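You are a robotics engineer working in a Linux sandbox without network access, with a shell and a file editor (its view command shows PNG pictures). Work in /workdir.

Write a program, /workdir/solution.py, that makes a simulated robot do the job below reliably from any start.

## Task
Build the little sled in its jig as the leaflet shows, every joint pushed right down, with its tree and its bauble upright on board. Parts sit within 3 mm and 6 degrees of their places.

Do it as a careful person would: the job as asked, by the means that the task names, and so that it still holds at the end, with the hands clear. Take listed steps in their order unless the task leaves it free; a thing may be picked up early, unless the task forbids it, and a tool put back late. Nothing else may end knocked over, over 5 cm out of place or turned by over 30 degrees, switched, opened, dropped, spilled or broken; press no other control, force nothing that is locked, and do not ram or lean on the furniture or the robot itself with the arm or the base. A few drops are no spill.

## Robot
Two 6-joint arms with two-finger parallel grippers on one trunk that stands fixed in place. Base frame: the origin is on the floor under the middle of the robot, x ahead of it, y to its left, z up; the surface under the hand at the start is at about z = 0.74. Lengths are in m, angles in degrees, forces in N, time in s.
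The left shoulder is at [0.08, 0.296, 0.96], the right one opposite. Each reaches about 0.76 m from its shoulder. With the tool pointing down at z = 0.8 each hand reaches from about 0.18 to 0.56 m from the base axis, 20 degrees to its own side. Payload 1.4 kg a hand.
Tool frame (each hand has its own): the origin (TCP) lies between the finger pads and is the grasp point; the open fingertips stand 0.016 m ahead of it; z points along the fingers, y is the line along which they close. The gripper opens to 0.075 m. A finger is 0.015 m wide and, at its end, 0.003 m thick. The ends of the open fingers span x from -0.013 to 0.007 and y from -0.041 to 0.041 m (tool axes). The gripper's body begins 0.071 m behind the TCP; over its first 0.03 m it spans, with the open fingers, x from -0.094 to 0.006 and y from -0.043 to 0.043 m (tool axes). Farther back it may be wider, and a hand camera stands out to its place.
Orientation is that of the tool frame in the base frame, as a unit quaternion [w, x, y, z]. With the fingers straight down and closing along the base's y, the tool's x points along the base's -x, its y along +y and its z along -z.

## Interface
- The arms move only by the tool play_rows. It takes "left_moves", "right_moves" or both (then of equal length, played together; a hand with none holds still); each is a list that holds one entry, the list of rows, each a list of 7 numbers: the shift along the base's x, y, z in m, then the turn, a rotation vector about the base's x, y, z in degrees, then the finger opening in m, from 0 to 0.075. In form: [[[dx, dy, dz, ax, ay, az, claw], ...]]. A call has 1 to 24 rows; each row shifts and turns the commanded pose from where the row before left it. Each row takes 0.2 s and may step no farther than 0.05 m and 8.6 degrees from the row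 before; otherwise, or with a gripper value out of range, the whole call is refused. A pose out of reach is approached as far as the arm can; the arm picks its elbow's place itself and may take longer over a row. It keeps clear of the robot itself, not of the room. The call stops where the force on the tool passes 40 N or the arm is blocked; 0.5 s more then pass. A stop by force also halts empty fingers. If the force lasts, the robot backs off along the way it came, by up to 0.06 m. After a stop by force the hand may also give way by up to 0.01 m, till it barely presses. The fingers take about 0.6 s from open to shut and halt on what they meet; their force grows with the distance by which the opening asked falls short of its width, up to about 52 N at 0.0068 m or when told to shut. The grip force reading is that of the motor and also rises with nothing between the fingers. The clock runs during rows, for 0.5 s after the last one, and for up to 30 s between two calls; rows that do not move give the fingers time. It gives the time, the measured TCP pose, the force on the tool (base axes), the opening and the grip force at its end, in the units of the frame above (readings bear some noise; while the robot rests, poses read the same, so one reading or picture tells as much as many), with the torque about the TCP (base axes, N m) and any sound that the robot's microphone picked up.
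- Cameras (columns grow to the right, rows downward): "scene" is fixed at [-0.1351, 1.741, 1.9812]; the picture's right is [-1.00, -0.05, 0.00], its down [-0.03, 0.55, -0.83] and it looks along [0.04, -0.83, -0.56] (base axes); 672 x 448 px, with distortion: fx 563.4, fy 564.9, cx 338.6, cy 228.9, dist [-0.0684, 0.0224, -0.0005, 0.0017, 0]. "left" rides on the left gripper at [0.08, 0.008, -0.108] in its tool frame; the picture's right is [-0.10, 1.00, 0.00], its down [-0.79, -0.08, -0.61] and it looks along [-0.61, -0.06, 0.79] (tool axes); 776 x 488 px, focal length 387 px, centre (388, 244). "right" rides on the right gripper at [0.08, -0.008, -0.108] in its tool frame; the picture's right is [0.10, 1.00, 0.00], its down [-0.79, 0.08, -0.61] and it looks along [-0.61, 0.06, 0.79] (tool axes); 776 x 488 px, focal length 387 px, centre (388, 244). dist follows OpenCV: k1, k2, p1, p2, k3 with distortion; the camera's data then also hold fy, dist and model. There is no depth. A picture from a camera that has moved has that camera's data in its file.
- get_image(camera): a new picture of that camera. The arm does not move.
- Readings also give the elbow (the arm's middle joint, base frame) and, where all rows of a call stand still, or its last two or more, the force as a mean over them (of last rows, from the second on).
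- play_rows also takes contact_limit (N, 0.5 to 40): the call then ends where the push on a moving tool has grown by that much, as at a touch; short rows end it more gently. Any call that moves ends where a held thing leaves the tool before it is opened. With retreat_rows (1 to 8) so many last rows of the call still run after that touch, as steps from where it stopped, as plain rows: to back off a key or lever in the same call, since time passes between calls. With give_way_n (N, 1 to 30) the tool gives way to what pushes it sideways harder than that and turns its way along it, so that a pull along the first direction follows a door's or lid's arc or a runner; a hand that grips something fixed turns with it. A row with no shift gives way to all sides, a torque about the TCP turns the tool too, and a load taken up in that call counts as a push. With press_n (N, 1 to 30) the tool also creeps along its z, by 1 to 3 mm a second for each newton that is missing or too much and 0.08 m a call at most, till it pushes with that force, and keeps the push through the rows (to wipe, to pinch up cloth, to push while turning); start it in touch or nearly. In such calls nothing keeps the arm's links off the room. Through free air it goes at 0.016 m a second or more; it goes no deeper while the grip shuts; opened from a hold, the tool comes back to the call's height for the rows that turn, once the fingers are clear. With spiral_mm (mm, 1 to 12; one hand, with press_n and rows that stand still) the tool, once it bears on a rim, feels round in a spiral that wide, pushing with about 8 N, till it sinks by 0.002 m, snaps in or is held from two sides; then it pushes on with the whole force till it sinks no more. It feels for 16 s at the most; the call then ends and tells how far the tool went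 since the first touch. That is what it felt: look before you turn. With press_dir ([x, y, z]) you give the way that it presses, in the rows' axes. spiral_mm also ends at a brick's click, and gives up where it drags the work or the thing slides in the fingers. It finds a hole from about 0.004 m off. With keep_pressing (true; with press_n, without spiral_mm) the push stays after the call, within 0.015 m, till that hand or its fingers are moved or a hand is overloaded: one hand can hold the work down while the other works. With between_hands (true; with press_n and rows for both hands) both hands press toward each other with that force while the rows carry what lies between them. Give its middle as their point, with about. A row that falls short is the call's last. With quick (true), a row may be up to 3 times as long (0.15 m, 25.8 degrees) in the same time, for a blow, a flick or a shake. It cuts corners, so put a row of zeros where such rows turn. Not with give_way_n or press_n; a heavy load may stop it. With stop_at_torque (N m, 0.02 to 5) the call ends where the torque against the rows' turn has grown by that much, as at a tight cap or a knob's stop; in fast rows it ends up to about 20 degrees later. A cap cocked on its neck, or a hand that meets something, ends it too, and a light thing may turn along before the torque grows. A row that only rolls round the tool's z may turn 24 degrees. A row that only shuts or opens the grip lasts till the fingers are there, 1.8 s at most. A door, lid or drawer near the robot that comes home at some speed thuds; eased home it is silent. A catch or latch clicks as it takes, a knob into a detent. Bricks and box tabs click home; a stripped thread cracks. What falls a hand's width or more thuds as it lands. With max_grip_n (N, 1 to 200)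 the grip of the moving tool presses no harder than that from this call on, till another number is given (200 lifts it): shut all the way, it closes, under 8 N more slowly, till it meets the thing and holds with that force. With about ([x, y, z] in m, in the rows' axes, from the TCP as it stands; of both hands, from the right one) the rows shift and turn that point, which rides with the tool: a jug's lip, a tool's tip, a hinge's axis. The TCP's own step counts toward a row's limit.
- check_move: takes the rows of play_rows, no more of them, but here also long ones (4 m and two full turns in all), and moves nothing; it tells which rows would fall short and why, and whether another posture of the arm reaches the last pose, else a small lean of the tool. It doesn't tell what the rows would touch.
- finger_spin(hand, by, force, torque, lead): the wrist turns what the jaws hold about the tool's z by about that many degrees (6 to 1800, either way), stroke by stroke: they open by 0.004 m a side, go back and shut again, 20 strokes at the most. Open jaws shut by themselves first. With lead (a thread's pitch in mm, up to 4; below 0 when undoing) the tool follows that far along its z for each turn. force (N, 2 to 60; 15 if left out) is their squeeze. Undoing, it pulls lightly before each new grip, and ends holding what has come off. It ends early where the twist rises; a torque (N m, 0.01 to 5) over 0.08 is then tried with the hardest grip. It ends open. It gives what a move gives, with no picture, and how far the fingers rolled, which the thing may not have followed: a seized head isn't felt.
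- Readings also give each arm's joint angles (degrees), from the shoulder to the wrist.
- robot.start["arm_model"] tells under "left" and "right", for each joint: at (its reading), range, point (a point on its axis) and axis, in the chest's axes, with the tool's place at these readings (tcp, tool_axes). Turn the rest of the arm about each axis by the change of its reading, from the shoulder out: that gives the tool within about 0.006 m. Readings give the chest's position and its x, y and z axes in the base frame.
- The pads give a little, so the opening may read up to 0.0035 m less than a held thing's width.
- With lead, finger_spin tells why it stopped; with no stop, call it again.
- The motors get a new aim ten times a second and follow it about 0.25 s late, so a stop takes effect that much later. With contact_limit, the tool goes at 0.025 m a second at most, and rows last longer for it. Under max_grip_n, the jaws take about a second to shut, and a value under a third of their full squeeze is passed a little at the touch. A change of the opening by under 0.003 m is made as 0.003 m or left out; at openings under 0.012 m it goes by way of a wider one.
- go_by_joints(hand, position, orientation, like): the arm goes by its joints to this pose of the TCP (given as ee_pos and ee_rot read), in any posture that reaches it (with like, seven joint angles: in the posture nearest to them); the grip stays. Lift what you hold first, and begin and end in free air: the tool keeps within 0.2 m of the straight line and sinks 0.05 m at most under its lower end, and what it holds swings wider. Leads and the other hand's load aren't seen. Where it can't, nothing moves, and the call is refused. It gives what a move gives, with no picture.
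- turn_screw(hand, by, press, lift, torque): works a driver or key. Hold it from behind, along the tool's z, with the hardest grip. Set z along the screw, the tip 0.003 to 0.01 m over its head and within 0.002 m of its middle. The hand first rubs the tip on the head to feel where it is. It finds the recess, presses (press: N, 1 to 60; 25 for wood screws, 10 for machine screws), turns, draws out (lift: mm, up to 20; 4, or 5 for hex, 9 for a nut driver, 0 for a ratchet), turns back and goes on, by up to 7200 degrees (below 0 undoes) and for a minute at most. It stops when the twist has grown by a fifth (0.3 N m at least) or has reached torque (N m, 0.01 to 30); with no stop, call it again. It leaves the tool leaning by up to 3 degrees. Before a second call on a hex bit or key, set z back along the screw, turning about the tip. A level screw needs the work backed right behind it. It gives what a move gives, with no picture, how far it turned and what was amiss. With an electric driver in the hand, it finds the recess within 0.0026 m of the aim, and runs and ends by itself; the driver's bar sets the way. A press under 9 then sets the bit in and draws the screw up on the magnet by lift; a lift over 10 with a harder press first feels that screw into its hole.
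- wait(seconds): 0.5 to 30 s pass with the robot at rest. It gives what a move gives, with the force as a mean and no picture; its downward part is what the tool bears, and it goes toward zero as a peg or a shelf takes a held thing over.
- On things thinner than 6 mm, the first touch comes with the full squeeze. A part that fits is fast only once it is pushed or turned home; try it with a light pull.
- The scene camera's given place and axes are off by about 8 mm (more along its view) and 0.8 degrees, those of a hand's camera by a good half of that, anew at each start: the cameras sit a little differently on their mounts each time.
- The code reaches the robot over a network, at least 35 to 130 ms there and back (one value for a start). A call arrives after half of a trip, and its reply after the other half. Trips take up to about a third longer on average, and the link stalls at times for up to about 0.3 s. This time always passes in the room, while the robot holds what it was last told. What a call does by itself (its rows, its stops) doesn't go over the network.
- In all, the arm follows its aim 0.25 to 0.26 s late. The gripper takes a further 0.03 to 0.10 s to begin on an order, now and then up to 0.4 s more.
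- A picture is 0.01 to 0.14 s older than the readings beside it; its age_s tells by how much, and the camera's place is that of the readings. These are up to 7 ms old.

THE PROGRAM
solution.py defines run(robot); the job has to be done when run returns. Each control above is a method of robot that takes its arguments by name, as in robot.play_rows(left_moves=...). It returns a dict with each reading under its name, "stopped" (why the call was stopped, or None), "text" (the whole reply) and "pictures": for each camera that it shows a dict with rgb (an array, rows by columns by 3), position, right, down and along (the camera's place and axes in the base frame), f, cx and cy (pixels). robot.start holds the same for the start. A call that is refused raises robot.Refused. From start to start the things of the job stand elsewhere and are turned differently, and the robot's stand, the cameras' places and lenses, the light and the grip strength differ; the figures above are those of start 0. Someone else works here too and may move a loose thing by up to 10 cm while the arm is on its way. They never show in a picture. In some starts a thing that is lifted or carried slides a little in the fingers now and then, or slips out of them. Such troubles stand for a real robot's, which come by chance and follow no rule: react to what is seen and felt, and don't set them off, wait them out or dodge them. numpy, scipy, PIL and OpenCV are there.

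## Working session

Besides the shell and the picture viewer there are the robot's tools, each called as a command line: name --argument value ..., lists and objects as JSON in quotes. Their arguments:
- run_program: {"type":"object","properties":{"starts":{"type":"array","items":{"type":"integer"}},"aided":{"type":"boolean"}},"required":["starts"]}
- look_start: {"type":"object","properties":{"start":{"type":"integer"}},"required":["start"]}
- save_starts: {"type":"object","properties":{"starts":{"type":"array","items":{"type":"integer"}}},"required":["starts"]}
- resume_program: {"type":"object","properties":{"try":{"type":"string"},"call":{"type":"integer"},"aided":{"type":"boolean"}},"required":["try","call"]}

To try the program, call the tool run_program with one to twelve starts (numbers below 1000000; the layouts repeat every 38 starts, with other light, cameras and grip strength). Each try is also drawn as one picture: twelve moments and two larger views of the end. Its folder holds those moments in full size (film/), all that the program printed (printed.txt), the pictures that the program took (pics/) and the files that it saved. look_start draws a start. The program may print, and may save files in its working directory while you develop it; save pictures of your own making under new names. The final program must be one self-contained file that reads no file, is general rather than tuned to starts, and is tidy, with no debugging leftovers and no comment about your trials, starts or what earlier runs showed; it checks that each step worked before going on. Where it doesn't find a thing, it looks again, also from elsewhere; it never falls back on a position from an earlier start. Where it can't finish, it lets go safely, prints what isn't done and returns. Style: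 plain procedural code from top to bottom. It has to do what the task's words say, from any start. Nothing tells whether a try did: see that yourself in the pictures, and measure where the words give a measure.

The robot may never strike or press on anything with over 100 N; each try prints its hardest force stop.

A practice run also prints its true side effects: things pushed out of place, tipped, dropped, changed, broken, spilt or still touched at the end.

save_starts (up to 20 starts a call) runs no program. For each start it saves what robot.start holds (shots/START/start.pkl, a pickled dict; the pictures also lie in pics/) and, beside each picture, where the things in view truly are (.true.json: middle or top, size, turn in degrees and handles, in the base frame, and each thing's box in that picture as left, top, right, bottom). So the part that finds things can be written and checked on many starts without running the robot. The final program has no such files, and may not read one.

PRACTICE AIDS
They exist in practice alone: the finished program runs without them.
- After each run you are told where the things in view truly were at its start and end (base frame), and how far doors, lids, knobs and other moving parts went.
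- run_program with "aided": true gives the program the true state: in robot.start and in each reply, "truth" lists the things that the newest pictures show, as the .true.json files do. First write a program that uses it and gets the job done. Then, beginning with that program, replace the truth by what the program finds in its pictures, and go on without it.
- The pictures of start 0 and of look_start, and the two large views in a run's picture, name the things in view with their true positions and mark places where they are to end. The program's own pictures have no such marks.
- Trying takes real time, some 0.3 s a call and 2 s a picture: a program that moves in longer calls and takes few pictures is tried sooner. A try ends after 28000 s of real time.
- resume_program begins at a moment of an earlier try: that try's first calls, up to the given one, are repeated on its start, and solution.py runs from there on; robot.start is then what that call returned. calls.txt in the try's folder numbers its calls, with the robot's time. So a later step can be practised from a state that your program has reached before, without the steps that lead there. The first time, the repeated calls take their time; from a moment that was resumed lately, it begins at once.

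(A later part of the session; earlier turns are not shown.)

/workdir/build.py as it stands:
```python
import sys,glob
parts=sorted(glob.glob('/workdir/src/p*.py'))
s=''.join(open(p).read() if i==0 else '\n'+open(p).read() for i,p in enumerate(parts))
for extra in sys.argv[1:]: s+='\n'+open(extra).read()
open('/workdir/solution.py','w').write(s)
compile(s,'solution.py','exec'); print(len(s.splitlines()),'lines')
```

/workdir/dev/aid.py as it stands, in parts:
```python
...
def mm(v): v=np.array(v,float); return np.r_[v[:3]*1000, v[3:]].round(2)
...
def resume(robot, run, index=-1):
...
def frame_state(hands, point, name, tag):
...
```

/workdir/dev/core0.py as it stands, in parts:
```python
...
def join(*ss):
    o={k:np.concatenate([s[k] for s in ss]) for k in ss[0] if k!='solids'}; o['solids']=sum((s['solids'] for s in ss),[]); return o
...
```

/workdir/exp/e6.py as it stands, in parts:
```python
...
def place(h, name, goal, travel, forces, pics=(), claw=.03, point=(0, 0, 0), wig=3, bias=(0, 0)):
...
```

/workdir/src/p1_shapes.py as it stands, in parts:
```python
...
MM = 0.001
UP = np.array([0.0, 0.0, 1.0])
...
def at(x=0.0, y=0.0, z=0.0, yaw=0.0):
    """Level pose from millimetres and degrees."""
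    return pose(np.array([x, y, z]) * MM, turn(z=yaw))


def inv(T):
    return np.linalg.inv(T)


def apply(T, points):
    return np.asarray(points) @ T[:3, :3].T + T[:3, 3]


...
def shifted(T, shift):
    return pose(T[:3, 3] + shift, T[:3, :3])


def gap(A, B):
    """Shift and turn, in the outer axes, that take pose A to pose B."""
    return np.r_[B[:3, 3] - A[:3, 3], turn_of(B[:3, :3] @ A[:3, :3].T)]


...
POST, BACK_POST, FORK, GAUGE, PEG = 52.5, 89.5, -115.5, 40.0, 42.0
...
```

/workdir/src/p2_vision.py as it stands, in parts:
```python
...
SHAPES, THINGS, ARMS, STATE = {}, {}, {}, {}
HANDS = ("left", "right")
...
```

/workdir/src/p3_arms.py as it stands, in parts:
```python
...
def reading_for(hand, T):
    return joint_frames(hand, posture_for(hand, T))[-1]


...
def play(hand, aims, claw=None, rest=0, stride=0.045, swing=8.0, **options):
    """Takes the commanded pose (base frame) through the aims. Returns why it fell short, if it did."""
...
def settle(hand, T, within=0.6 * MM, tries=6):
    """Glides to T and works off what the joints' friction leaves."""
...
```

```bash
cd /workdir; tail -3 runs/020_start3/calls.txt; cat > exp/e11.py <<'E'
def go(robot):
    resume(robot,20); hand='left'; name='bearer 1'; arm=ARMS[hand]; thing=THINGS[name]
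    STATE['place']=place=at(POST,0,38); point=apply(place,(0,0,0.016))
    frame_state(HANDS,point,name,'start')
    grip=at(-0.6)@place@inv(thing['in_hand'])
    for top in (5,9,13,19):
        for h in list(np.arange((arm['T'][2,3]-grip[2,3])/MM+2,top,2))+[top]:
            settle(hand,shifted(grip,UP*h*MM),tries=2)
        print('up',mm(gap(grip,arm['T'])).round(1)[:4],arm['force'].round(1),end=''); frame_state(HANDS,point,name,'')
        out=[]
        for i in range(26):
            e=gap(arm['T'],grip)[:3]*(0.5,0.5,0)-UP*2*MM
            play(hand,[shifted(arm['aim'],inv(STATE['base'])[:3,:3]@e)],rest=2)
            out.append('%.1f:%.0f'%((arm['T'][2,3]-grip[2,3])/MM,arm['force'][2]))
            if arm['force'][2]>13: break
        print('  h:F',' '.join(out)); frame_state(HANDS,point,name,'in')
        play(hand,[reading_for(hand,shifted(grip,UP*max(0,arm['T'][2,3]-grip[2,3])))],stride=0.008)
E
python3 build.py dev/aid.py exp/e11.py
```

```text
306 365.0 s get_image
307 365.1 s get_image
308 367.2 s play_rows
1834 lines
```

resume_program --try "020_start3" --call 308

```text
start 3: the program ran to its end; ended at 539 s after 160 calls; force stops 0; side effects: sledge bearer is still touched; picture: runs/021_start3/film.png
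truly, at the start (base frame, m): sled runner middle [0.459, 0.228, 0.778], turned -94.0 degrees; sled runner middle [0.456, 0.183, 0.778], turned -94.0 degrees; cross bearer middle [0.313, 0.247, 0.756], turned 91.0 degrees; cross bearer middle [0.46, 0.31, 0.76], turned -94.0 degrees; backrest middle [0.539, 0.305, 0.784], turned -94.0 degrees; narrow slat middle [0.393, -0.106, 0.756], turned -103.0 degrees; narrow slat middle [0.366, -0.223, 0.756], turned -103.0 degrees; wide slat middle [0.379, -0.165, 0.756], turned -103.0 degrees; tow bar middle [0.58, -0.176, 0.748], turned 94.0 degrees; small bauble middle [0.635, -0.161, 0.772], turned 156.0 degrees; mini yarn tree middle [0.583, -0.274, 0.777], turned 8.0 degrees; green mailer left front ear middle [0.305, -0.463, 0.741], turned to -0.0 degrees (shut 90.0, open 0.0); green mailer left outer wall middle [0.375, -0.445, 0.741], turned to -0.0 degrees (shut 90.0, open 0.0); green mailer left wall top middle [0.375, -0.41, 0.741], turned to -0.0 degrees (shut 90.0, open 0.0); green mailer left inner wall middle [0.375, -0.376, 0.741], turned to -0.0 degrees (shut 90.0, open 0.0); green mailer front wall middle [0.303, -0.58, 0.741], turned to -0.0 degrees (shut 90.0, open 0.0)
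truly, at the end (base frame, m): sled runner middle [0.457, 0.121, 0.782], turned -90.0 degrees; sled runner middle [0.458, 0.041, 0.791], turned -90.0 degrees; cross bearer middle [0.313, 0.247, 0.756], turned 91.0 degrees; cross bearer middle [0.523, 0.081, 0.803], turned -90.0 degrees; backrest middle [0.539, 0.305, 0.784], turned -94.0 degrees; narrow slat middle [0.393, -0.106, 0.756], turned -103.0 degrees; narrow slat middle [0.366, -0.223, 0.756], turned -103.0 degrees; wide slat middle [0.379, -0.165, 0.756], turned -103.0 degrees; tow bar middle [0.58, -0.176, 0.748], turned 94.0 degrees; small bauble middle [0.635, -0.161, 0.772], turned 156.0 degrees; mini yarn tree middle [0.583, -0.274, 0.777], turned 8.0 degrees; slat rest middle [0.379, -0.165, 0.746], turned -103.0 degrees; slotted rack middle [0.472, 0.267, 0.745], turned -94.0 degrees; ornament rack middle [0.522, -0.12, 0.748], turned -90.0 degrees; leaflet middle [0.765, 0.148, 0.873], turned -91.0 degrees; green mailer left inner wall middle [0.375, -0.376, 0.741], turned to -0.0 degrees (shut 90.0, open 0.0)
truly, parts that move: green mailer left front ear turns from 90 (shut) to 0 (open) degrees: -0 at the start, -0 to -0 on the way, -0 at the end; green mailer left outer wall turns from 90 (shut) to 0 (open) degrees: -0 at the start, -0 to -0 on the way, -0 at the end; green mailer left wall top turns from 90 (shut) to 0 (open) degrees: -0 at the start, -0 to -0 on the way, -0 at the end; green mailer left inner wall turns from 90 (shut) to 0 (open) degrees: -0 at the start, -0 to -0 on the way, -0 at the end; green mailer front wall turns from 90 (shut) to 0 (open) degrees: -0 at the start, -0 to -0 on the way, -0 at the end
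     start b1(-0.2 -0.8 2.0 2.3 -0.7) r1(-0.2 0.1 0.0 1.2 -0.0) r2(-0.7 -0.1 -0.0 0.8 0.0)
up [-1.2  1.2  3.4 -0.1] [ 0.  -0.5 -0.8]      b1(-1.5 0.8 2.9 -0.1 0.2) r1(-1.1 0.3 -0.0 -0.5 -0.0) r2(-1.9 -0.0 3.2 -1.5 0.4)
  h:F 3.7:-0 3.6:-0 1.4:-0 1.1:0 0.7:2 0.4:1 0.4:2 0.2:4 -0.2:4 -0.3:5 -0.4:5 -0.5:6 -0.6:6 -0.7:7 -0.8:10 -0.9:8 -1.0:8 -1.1:9 -1.5:9 -1.5:10 -1.5:12 -1.8:12 -1.9:12 -2.0:13 -2.1:14
     in b1(0.4 0.3 0.1 -0.2 -0.4) r1(0.2 0.1 -0.0 -0.1 -0.0) r2(0.0 -0.4 0.0 -1.5 0.0)
up [0.5 0.2 9.3 0. ] [ 1.1 -0.1 -0.3]      b1(0.4 0.5 9.0 1.4 -0.2) r1(-0.8 0.3 -0.3 -0.1 -0.0) r2(0.2 0.4 7.6 0.0 -0.0)
  h:F 9.3:2 7.9:-0 7.2:1 6.6:1 6.5:3 6.3:2 6.2:3 6.0:4 5.8:3 5.5:4 5.2:6 4.9:5 4.7:6 4.8:8 4.7:7 4.3:8 4.1:8 3.9:9 3.7:10 3.0:11 2.8:12 2.6:12 2.4:12 2.3:12 2.1:12 2.0:11
     in b1(0.6 0.9 4.8 -1.7 0.2) r1(0.1 0.1 1.8 -1.3 1.0) r2(2.5 -0.2 3.2 -2.5 -2.8)
up [-0.5 -0.2 12.8  0. ] [ 1.9 -0.3 -0.9]      b1(-0.6 -0.4 12.2 1.0 0.0) r1(-0.3 0.2 5.0 -0.3 0.2) r2(1.8 -0.2 3.2 0.0 -2.7)
  h:F 11.8:-0 11.6:-0 10.3:0 9.8:1 9.0:0 7.4:1 7.3:2 7.3:3 7.1:4 6.9:4 6.6:5 6.4:7 6.3:6 6.1:6 5.9:7 5.1:6 4.3:7 4.1:8 3.9:7 3.8:8 3.4:9 3.0:9 2.8:10 2.7:10 2.5:11 2.5:12
     in b1(0.6 0.6 4.9 -1.5 -0.3) r1(0.2 0.2 1.5 -0.6 0.7) r2(2.4 -0.3 3.2 -2.0 -2.8)
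up [ 0.6  0.7 21.6  0.1] [-0.6  0.1 -1.2]      b1(0.5 0.5 21.2 1.2 -0.4) r1(-0.4 0.1 0.0 -0.1 -0.1) r2(2.9 2.1 2.2 1.0 -3.0)
  h:F 20.9:-1 19.2:1 17.8:0 14.9:1 14.7:0 11.3:-0 11.0:1 9.7:0 8.7:2 8.6:3 8.2:3 8.0:4 7.7:4 7.6:4 7.4:4 7.3:5 7.2:4 6.7:6 6.6:6 6.4:8 6.2:7 5.6:7 5.1:9 4.9:9 4.8:9 4.3:10
     in b1(1.4 -0.2 6.5 -2.3 -1.0) r1(0.2 0.1 1.1 0.1 0.7) r2(1.7 -1.8 7.8 -2.4 -0.1)
```

```bash
cd /workdir; for r in 009 010 011 012 013; do echo == $r; wc -l runs/${r}_*/printed.txt; done; sed -n 1,200p runs/013_*/printed.txt | cut -c1-130 | grep -n "" | tail -75
```

```text
== 009
31 runs/009_start11/printed.txt
== 010
60 runs/010_start11/printed.txt
== 011
36 runs/011_start11/printed.txt
== 012
35 runs/012_start11/printed.txt
== 013
171 runs/013_start11/printed.txt
97:   F 5 [-0.4, 0.1, -0.3, -0.0, 0.2, -0.1] [-0.3, 0.0, 4.6]  
98:   F 10 [-0.9, 0.3, -1.6, -0.0, 0.2, -0.1] [-0.6, -0.6, 8.9]  
99:   F 15 [-0.7, 0.4, -2.7, -0.1, 0.4, -0.0] [-0.2, -0.4, 13.5]  
100:   F 20 [-1.4, 0.1, -3.7, -0.1, 0.7, -0.2] [0.2, -0.3, 19.0]  
101:   F 25 [-3.1, 0.4, -5.8, -0.1, 0.8, -0.0] [0.3, -0.1, 24.7]  
102:PRESSED r2 [18.4, -0.3, 3.7, -3.4, -3.1, -0.1] 0.94 r1 [-0.3, -0.1, 0.4, -2.8, -0.0, 0.0] 0.88 b2 [11.8, 2.1, 11.0, -1.0, 5.4, 1.1
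103:above hand [[0.0, 0.0, 0.0]] {'wide slat': '0.00/0'}
104:at hand [[0.0, 0.0, 0.0]] {'wide slat': '0.00/0'}
105:grasp err [129.38 122.78  97.17  -1.01  -1.55  -0.17]
106:w 0.0 37.2
107:wide slat w 0.0 in hand moved [ 0.7  -1.97 -5.54 -0.2   2.47 -0.96]
108:  seen [ -29.58 -134.31   57.     -2.41   -0.5    -0.46]
109:  down [ -28.63 -131.53   47.46   -1.27   -0.97   -0.11] [-0.7  0.9  0.6]
110:   F 1.5 [-23.2, -128.8, 83.9, -0.6, -2.8, -0.1] [0.4, -0.3, 0.5]  
111:   F 2 [-13.5, -120.4, 109.7, 1.2, -8.2, 1.1] [3.4, -0.7, 0.1]  
112:   F 3 [-16.6, -111.2, 131.2, 3.1, -11.0, 1.8] [-2.7, 0.4, -1.3]  
113:   F 4 [-23.0, -106.9, 137.8, 4.1, -10.8, 1.7] [4.0, -1.3, 0.9]  
114:      seen [3.3, -96.1, 102.6, 5.3, -10.9, 0.4]
115:   F 6 [-25.4, -101.3, 138.8, 5.9, -10.7, 1.6] [0.0, 0.3, -1.0]  
116:   F 8 [-16.7, -96.4, 138.8, 7.3, -12.2, 2.0] [-0.3, 0.0, -0.4]  
117:   F 10 [-18.3, -87.9, 132.7, 9.6, -11.0, 2.0] [-2.5, 1.3, -0.5]  
118:   F 12 [-10.5, -81.2, 130.2, 11.4, -11.9, 2.4] [-1.4, 1.1, -0.5]  
119:      seen [16.4, -58.7, 87.6, 11.2, -10.3, 1.4]
120:   F 14 [-3.0, -74.8, 125.8, 13.4, -12.4, 2.6] [-0.3, 0.2, 0.7]  
121:   F 17 [6.0, -66.6, 112.9, 16.4, -12.9, 2.8] [3.4, -1.1, 1.6]  
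122:   F 20 [10.4, -58.3, 101.5, 19.0, -12.1, 1.7] [1.1, -0.4, -0.1]  
123:   F 24 [11.5, -48.0, 86.0, 22.5, -9.7, -0.0] [1.2, -0.8, 0.5]  
124:      seen [19.6, 2.9, 39.5, 19.0, -5.8, -4.3]
125:END r2 [18.6, 0.1, 3.4, -3.4, -3.2, -0.2] 0.95 r1 [-0.0, 0.6, 0.4, -3.4, -0.4, 0.2] 0.89 b2 [11.3, 1.7, 11.3, -1.0, 5.4, 1.3] 0.83
126:above hand [[0.0, 0.0, 0.0]] {'narrow slat 1': '0.00/0'}
127:at hand [[0.0, 0.0, 0.0]] {'narrow slat 1': '0.00/0'}
128:grasp err [174.45  37.98 209.84   0.05  -9.73  -0.81]
129:w 0.0 38.4
130:narrow slat 1 w 0.0 in hand moved [ 5.64  0.98 -8.49 -0.09  2.06  0.27]
131:  seen [-43.43 -23.17 -22.87  -1.41   1.48   1.13]
132:  down [-45.09 -28.29 -27.51  -2.22   2.25   0.81] [ 0.8  0.2 -0.5]
133:   F 1.5 [-12.1, -16.5, -47.3, -2.1, -1.7, 1.0] [-0.8, 0.2, 1.6]  
134:   F 2 [5.4, -5.6, -55.6, 0.5, -4.5, 1.0] [0.5, 0.6, -0.6]  
135:   F 3 [5.1, -5.2, -63.4, 0.7, -3.7, 0.8] [-0.7, -0.3, 0.3]  
136:   F 4 [3.0, -4.0, -68.2, 1.2, -2.7, 0.0] [-3.8, 0.6, -1.4]  
137:      seen [13.6, 0.8, -76.7, 1.2, -2.7, 0.0]
138:   F 6 [2.3, -1.2, -88.5, 2.2, -0.5, -0.2] [1.5, 0.3, 0.6]  
139:   F 8 [10.6, 2.3, -107.8, 3.2, -0.6, -0.2] [-1.0, -0.5, 0.7]  
140:   F 10 [1.1, 1.9, -141.2, 3.4, 2.1, -0.4] [4.4, -0.9, 0.8]  
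141:   F 12 [-3.2, 0.8, -184.2, 3.4, 2.8, -0.6] [1.8, 0.0, -0.4]  
142:      seen [-14.2, 16.0, -177.5, 3.4, 2.8, -0.6]
143:   F 14 [5.8, 0.4, -213.3, 3.6, -0.5, -0.1] [2.0, -0.3, 3.3]  
144:   F 17 [4.3, 1.1, -227.3, 4.0, -1.1, -0.0] [-2.4, 0.2, 5.2]  
145:   F 20 [4.2, 2.3, -244.7, 4.3, -0.7, -0.3] [-7.1, 0.0, 9.8]  
146:   F 24 [6.7, 4.7, -251.3, 4.7, -1.8, -0.0] [0.6, -0.1, -0.6] stopped in row 3 (left hand): the force on the tool passed its limit
147:      seen [10.6, 31.6, -257.9, 6.3, -1.2, -0.7]
148:END r2 [18.7, -0.0, 3.5, -3.4, -3.2, -0.2] 0.94 r1 [0.2, 0.4, 0.4, -3.3, -0.4, 0.1] 0.86 b2 [11.0, 1.9, 11.5, -1.0, 4.7, 2.3] 0.80
149:above hand [[0.0, 0.0, 0.0]] {'narrow slat 2': '0.00/0'}
150:at hand [[0.0, 0.0, 0.0]] {'narrow slat 2': '0.00/0'}
151:grasp err [191.14 132.75 107.57  -3.42  -3.85  -0.82]
152:w 0.0 39.4
153:narrow slat 2 w 0.0 in hand moved [0. 0. 0. 0. 0. 0.]
154:  seen [ -75.74 -205.2   -15.26   -1.36   -2.01    0.05]
155:  down [ -78.26 -205.02  -22.74   -0.93   -1.53   -0.19] [ 4. -1.  0.]
156:   F 1.5 [-67.8, -200.4, -44.4, -0.2, -2.2, -0.2] [0.0, -0.8, -0.1]  
157:   F 2 [-48.5, -189.7, -59.5, 2.3, -5.7, -0.2] [-5.3, 2.1, 0.5]  
158:   F 3 [-39.8, -188.4, -75.7, 3.2, -6.5, -0.0] [-1.9, 0.8, 0.7]  
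159:   F 4 [-32.4, -185.0, -91.7, 4.2, -7.3, -0.0] [-2.7, 0.9, 0.7]  
160:      seen [-14.3, -175.3, -124.1, 4.2, -7.4, -0.1]
161:   F 6 [-30.4, -184.1, -92.8, 4.3, -7.7, 0.0] [1.1, -1.6, 0.1]  
162:   F 8 [-21.8, -175.1, -97.2, 6.6, -9.4, -0.0] [-0.9, 0.4, 0.0]  
163:   F 10 [-21.8, -175.0, -97.3, 6.5, -9.5, -0.0] [-1.6, 1.1, -1.0]  
164:   F 12 [-16.2, -167.2, -103.4, 9.0, -10.8, 0.4] [-0.5, 0.2, -0.8]  
165:      seen [12.8, -144.8, -155.7, 9.0, -10.8, 0.4]
166:   F 14 [-6.9, -160.1, -109.2, 11.4, -12.8, 0.6] [4.4, -1.9, -2.0]  
167:   F 17 [4.0, -151.5, -110.2, 13.8, -15.4, 1.3] [1.4, -1.2, -1.0]  
168:   F 20 [7.1, -144.0, -110.8, 16.7, -16.1, 1.2] [-0.6, -1.1, 0.7]  
169:   F 24 [5.3, -132.0, -117.6, 21.2, -15.7, 0.6] [-1.4, 0.6, 1.2]  
170:      seen [52.2, -71.6, -202.3, 21.2, -15.7, 0.6]
171:END r2 [18.7, -0.2, 3.8, -3.4, -3.2, -0.1] 0.93 r1 [-0.0, -0.2, 0.9, -3.3, -0.3, 0.2] 0.86 b2 [11.5, 1.9, 11.3, -0.9, 5.0, 2.0] 0.
```

```bash
cd /workdir; sed -n 1,80p runs/013_*/printed.txt | cut -c1-110 | grep -v "above\|at hand\|grasp err"; echo ======; cut -c1-110 runs/010_*/printed.txt | head -45
```

```text
w 0.0074 51.4
runner 2 w 0.0074 in hand moved [-0.72 -0.5   1.14  0.64 -0.3  -0.54]
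  seen [-1.75 -0.02  9.43  0.93  0.31 -0.09]
  down [-0.51 -0.18  8.16  0.51  0.05  0.05] [ 0.2 -1.3  2.1]
   F 1.5 [4.0, 0.4, 7.6, 0.2, -1.0, 0.1] [-0.8, -0.6, 0.7]  
   F 2 [3.2, -0.0, 7.7, 0.0, -0.7, 0.1] [-1.0, 0.5, 0.2]  
   F 3 [5.6, 0.2, 7.0, 0.1, -1.4, 0.1] [0.8, -0.7, 2.8]  
   F 5 [5.1, -0.4, 6.7, 0.0, -1.3, -0.0] [2.8, -0.9, 3.9]  
   F 8 [3.9, -0.7, 5.9, -0.0, -1.2, -0.2] [0.7, -0.9, 8.1]  
END r2 [4.8, 0.0, 3.2, -0.4, -2.8, -0.0] 0.91
w 0.0074 51.2
runner 1 w 0.0074 in hand moved [-0.5  -0.15  0.93  1.04 -0.2  -0.22]
  seen [ 0.07  0.01 10.39  0.64 -0.05  0.01]
  down [ 0.68 -0.86  8.03 -0.   -0.43 -0.02] [-1.  -0.1  0.3]
   F 1.5 [0.5, 0.0, 8.0, 0.1, -0.2, 0.3] [-2.5, 0.1, 0.3]  
   F 2 [0.7, 0.1, 5.2, 0.0, -0.1, 0.1] [1.7, -0.2, -0.3]  
   F 3 [0.2, -0.3, 0.1, -0.0, -0.0, 0.1] [-2.8, 0.5, 0.6]  
   F 5 [-0.0, -0.9, -0.6, 0.1, -0.0, 0.0] [-2.9, 0.0, 3.2]  
   F 8 [0.1, 0.3, -1.0, 0.1, -0.0, 0.1] [-1.5, -0.8, 8.4]  
END r2 [4.7, 0.1, 3.3, -0.0, -2.7, 0.0] 0.91 r1 [-0.5, 0.2, -0.1, -0.2, -0.1, -0.2] 0.88
w 0.0074 51.3
bearer 2 w 0.0074 in hand moved [ 0.09 -2.31  0.51 -0.37 -0.54 -0.56]
  seen [-0.8   0.89 20.98  0.1   0.1   0.11]
  down [-0.6   0.25 20.77  0.09  0.08 -0.09] [ 0.6 -0.2  0.9]
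   F 1.5 [-2.2, -0.8, 20.4, -0.5, 0.4, 0.1] [1.2, -0.5, 2.0]  
   F 2 [-0.2, -1.0, 20.2, -0.4, 0.1, -0.0] [-1.8, 0.7, 1.7]  
   F 3 [-0.0, -0.7, 19.8, -0.5, -0.0, 0.1] [-2.6, 0.4, 3.2]  
   F 4 [-0.0, -0.2, 19.7, -0.2, -0.0, 0.0] [0.1, -0.1, 3.2]  
      seen [-0.0, -0.1, 20.3, -0.4, 0.1, 0.1]
   F 6 [-0.1, -0.0, 20.0, -0.3, 0.0, 0.0] [-0.5, -0.5, 5.9]  
   F 8 [-0.1, -0.0, 19.4, -0.5, 0.1, 0.0] [0.9, -0.2, 7.5]  
   F 10 [-0.4, -0.7, 18.9, -0.6, 0.0, 0.0] [0.5, 0.4, 9.4]  
      seen [-0.0, -0.6, 19.9, -0.9, 0.2, 0.2]
   F 12 [-1.0, -0.2, 18.3, -0.5, 0.4, 0.1] [-0.7, 1.2, 9.6]  
   F 14 [-1.2, 2.0, 12.0, -0.1, 0.5, 0.2] [0.2, 1.0, 9.9]  
   F 17 [-1.1, 1.8, 10.8, -0.2, 0.7, 0.4] [0.6, 1.1, 13.8]  
   F 20 [-1.4, 2.1, 9.7, -0.3, 0.7, 0.6] [0.0, 1.6, 18.2]  
      seen [-0.7, 2.2, 11.7, -3.1, 1.1, 1.0]
   F 24 [-0.8, 3.0, 10.7, -0.2, 0.6, 0.8] [0.1, 1.8, 23.3]  
   F 28 [-2.4, 3.2, 8.9, -0.1, 0.9, 0.9] [-2.8, 2.2, 27.0]  
      seen [-0.7, 2.4, 11.2, -3.1, 1.1, 1.4]
END r2 [5.2, -0.1, 3.5, -3.9, -2.8, 0.0] 0.91 r1 [-0.4, -0.3, 0.3, -3.8, -0.0, -0.0] 0.90 b2 [-0.8, 2.4, 11.2,
w 0.0066 51.0
bearer 1 w 0.0066 in hand moved [-0.43  0.77 -0.   -0.17  1.72 -0.51]
  seen [-1.92  0.34 20.65  0.04  0.49 -0.1 ]
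  down [-0.63 -0.11 19.64 -0.05  0.21 -0.19] [-1.7 -0.7  1.5]
   F 1.5 [-6.8, 1.0, 16.9, 0.2, 1.6, 0.2] [-0.5, -0.6, 0.7]  
   F 2 [4.5, 1.4, 15.8, 0.2, -1.2, 0.1] [-1.4, 0.1, -0.1]  
   F 3 [4.0, 1.2, 15.0, 0.2, -0.9, 0.1] [1.6, 0.9, 2.3]  
   F 4 [3.5, 1.2, 14.7, 0.1, -0.8, 0.1] [-0.3, 0.6, 3.3]  
      seen [5.2, 3.4, 15.3, 0.4, -1.1, 0.4]
   F 6 [3.4, 3.2, 14.6, 0.5, -0.7, 0.1] [-1.6, 1.9, 4.1]  
   F 8 [2.8, 3.3, 13.8, 0.6, -0.8, 0.1] [1.2, 2.3, 6.2]  
   F 10 [2.3, 3.3, 13.2, 0.7, -0.6, 0.1] [0.7, 3.2, 8.1]  
      seen [3.8, 4.4, 14.0, 0.7, -0.9, 0.2]
   F 12 [2.6, 4.0, 13.5, 0.7, -0.7, 0.2] [1.3, 2.9, 10.7]  
   F 14 [2.2, 4.0, 13.0, 0.6, -0.5, 0.2] [2.3, 4.2, 11.7]  
   F 17 [1.7, 4.4, 12.4, 0.7, -0.3, 0.2] [1.9, 4.3, 15.9]  
   F 20 [1.2, 4.2, 12.0, 0.6, -0.4, 0.2] [3.2, 5.3, 19.4]  
      seen [2.7, 5.1, 13.2, -0.1, -1.3, 0.2]
   F 24 [0.1, 5.1, 11.7, 0.8, 0.0, 0.2] [3.1, 4.0, 21.8]  
   F 28 [-1.1, 4.9, 10.3, 0.8, 0.1, 0.2] [2.5, 5.5, 25.2]  
      seen [2.5, 4.8, 12.8, -0.2, -1.8, 0.2]
END r2 [17.7, -0.0, 3.8, -3.3, -3.1, 0.1] 0.94 r1 [-0.7, -0.2, 0.5, -3.0, -0.2, -0.1] 0.89 b2 [11.2, 2.0, 11.9
 press bearer 1 (0, -32, 22)
   F 5 [-2.0, 0.8, -1.8, 0.0, 0.4, -0.2] [-0.4, 0.8, 3.4]  
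   F 10 [-2.2, 1.0, -2.8, 0.1, 0.4, 0.1] [-0.3, -0.2, 9.2]  
   F 15 [-2.1, 1.7, -3.7, 0.0, 0.4, 0.0] [1.0, -0.9, 14.1]  
======
0.9747914471393782 {'jig': (np.float64(1.0), 513)}
0.9676021353657909 {'jig': (np.float64(0.98629349415189), 956)}
above hand [[-0.3, 0.0, -1.1]] {'jig': '1.00/401', 'rack': '0.92/254', 'backrest': '0.95/135', 'runner 2': '0.
at hand [[0.3, 0.5, -0.2]] {'jig': '1.00/376', 'rack': '0.92/236', 'runner 2': '0.79/310', 'runner 1': '0.88/1
grasp err [ 0.17  0.76 -0.19  0.2  -0.01 -0.21]
w 0.0074 51.0
over hand [[1.9, 1.3, -0.5], [0.1, -0.0, -0.2]] {'jig': '0.99/1171', 'runner 2': '0.91/722'}
in hand moved [-0.33  0.39  1.05  0.23 -0.33 -0.03] sd [0.39 0.2  0.42 0.33 0.27 0.19]
by reading [-0.98 -0.54  9.69  0.04  0.12 -0.01]
near hand [[0.2, 0.6, -0.2], [0.2, 0.1, 0.1]] {'jig': '0.99/1073', 'runner 2': '0.91/718'}
seen [-0.81  0.08  9.61  0.24  0.08  0.11]
by reading [-0.88 -0.97  9.45 -0.06  0.1   0.06]
near hand [[0.2, 0.3, -0.2], [-0.0, 0.1, 0.1]] {'jig': '0.98/1072', 'runner 2': '0.91/718'}
seen [-0.85 -0.64  9.61  0.13  0.21  0.19]
down [ 0.5  -0.86  8.04  0.02 -0.07  0.19] [-0.1 -1.   1.6]
down hand [[0.1, -0.2, 0.4], [0.1, -0.1, -0.0]] {'jig': '0.99/986', 'runner 2': '0.87/717'}
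seen [ 0.5  -1.13  8.3   0.02 -0.11  0.19]
2 [-2.91  0.31  4.06  0.02  0.65  0.12] [ 1.1 -0.7  0.8]
push hand [[-0.1, -0.1, 0.1], [-0.1, 0.1, -0.0]] {'jig': '0.97/1051', 'runner 2': '0.91/587'}
seen [-2.94  0.23  4.19 -0.02  0.75  0.03]
4 [-3.46  0.19  0.86  0.38  0.71 -0.07] [-0.8  0.4  2. ]
push hand [[0.3, -0.1, 0.2], [-0.0, 0.0, -0.0]] {'jig': '0.95/1062', 'runner 2': '0.87/602'}
seen [-3.01  0.24  0.72  0.35  0.38 -0.14]
8 [-2.74  0.93 -0.41  0.16  0.36 -0.08] [-1.8  0.   7.6]
push hand [[0.3, -0.6, 0.9], [-0.0, 0.0, 0.0]] {'jig': '0.95/1052', 'runner 2': '0.89/575'}
seen [-2.47  0.32  0.45  0.04  0.21 -0.2 ]
14 [-2.74  0.36 -0.5   0.11  0.41 -0.29] [ 0.2 -0.4 13.4]
push hand [[0.4, -0.0, 0.9], [-0.1, 0.0, 0.0]] {'jig': '0.94/1067', 'runner 2': '0.88/578'}
seen [-2.25  0.19  0.28 -0.04  0.2  -0.11]
end hand [[-0.2, 1.3, -1.8], [-0.1, -0.0, 0.1]] {'jig': '0.96/1087', 'runner 2': '0.88/925'}
seen [-2.3  -0.05  0.43 -0.13  0.2  -0.13]
above hand [[-0.2, -0.3, 0.0]] {'jig': '1.00/308', 'rack': '1.00/330', 'backrest': '0.96/231', 'runner 2': '1.
at hand [[0.2, 0.4, -0.3]] {'jig': '1.00/258', 'rack': '1.00/333', 'runner 2': '0.00/0', 'runner 1': '0.78/310
grasp err [ 0.23  0.04 -0.26  0.2   0.1   0.07]
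w 0.0074 51.4
over hand [[-0.0, -1.4, -0.0], [-0.1, 0.1, 0.1]] {'jig': '0.98/920', 'runner 1': '0.86/741'}
in hand moved [-0.07  0.05  0.45 -0.14 -0.13 -0.14] sd [0.3  0.22 0.35 0.38 0.21 0.21]
by reading [-1.53  0.65  8.67  0.13  0.17 -0.02]
near hand [[-0.1, 0.8, -0.2], [-0.1, -0.0, 0.0]] {'jig': '0.98/853', 'runner 1': '0.89/739'}
seen [-1.63  1.22  8.6   0.24  0.3   0.24]
by reading [-0.36  0.27  9.5  -0.09 -0.05  0.09]
near hand [[-0.1, -0.1, -0.1], [-0.1, 0.0, 0.0]] {'jig': '0.98/839', 'runner 1': '0.91/738'}
seen [-0.39  0.37  9.4  -0.07 -0.02 -0.07]
down [ 0.07 -0.04  7.91 -0.1  -0.12 -0.16] [ 0.  -0.6  2.5]
down hand [[0.4, 0.3, 0.5], [-0.0, -0.1, 0.0]] {'jig': '0.96/865', 'runner 1': '0.90/738'}
```

```bash
cd /workdir; ls; ls src exp dev runs; wc -l src/*.py; cat build.py
```

```text
build.py
dev
exp
pics
runs
shots
solution.py
src
start0
tab.py
tab2.py
dev:
aid.py
ba.py
ba1.pkl
ba2.pkl
ba3.pkl
cache.py
core0.py
fr.py
fr2.py
fr3.py
jig0.npy
jig10.npy
jig13.npy
jig14.npy
jig19.npy
jig25.npy
jig3.npy
jig31.npy
jig34.npy
jig7.npy
kin.py
lay.py
lib0.py
load.py
m.py
plan1.py
shapes0.py
t1.py
t10.py
t11.py
t12.py
t13.py
t2.py
t20.py
t21.py
t3.py
t4.py
t5.py
t6.py
t7.py
t8.py
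t9.py
two.sh
util.py

exp:
e1.py
e10.py
e11.py
e2.py
e3.py
e4.py
e5.py
e6.py
e7.py
e8.py
e9.py

runs:
002_start1
004_start0
005_start11
006_start11
007_start2
008_start11
009_start11
010_start11
011_start11
012_start11
013_start11
014_start0
014_start10
014_start13
014_start14
014_start19
014_start25
014_start3
014_start31
014_start34
014_start7
015_start3
016_start11
016_start3
017_start3
018_start3
019_start3
020_start3
021_start3

src:
p1_shapes.py
p2_vision.py
p3_arms.py
p4_routes.py
p5_grasps.py
p6_find.py
p7_survey.py
p8_hands.py
p9_job.py
  315 src/p1_shapes.py
  251 src/p2_vision.py
  199 src/p3_arms.py
  153 src/p4_routes.py
  135 src/p5_grasps.py
  277 src/p6_find.py
  129 src/p7_survey.py
  200 src/p8_hands.py
   54 src/p9_job.py
 1713 total
import sys,glob
parts=sorted(glob.glob('/workdir/src/p*.py'))
s=''.join(open(p).read() if i==0 else '\n'+open(p).read() for i,p in enumerate(parts))
for extra in sys.argv[1:]: s+='\n'+open(extra).read()
open('/workdir/solution.py','w').write(s)
compile(s,'solution.py','exec'); print(len(s.splitlines()),'lines')
```

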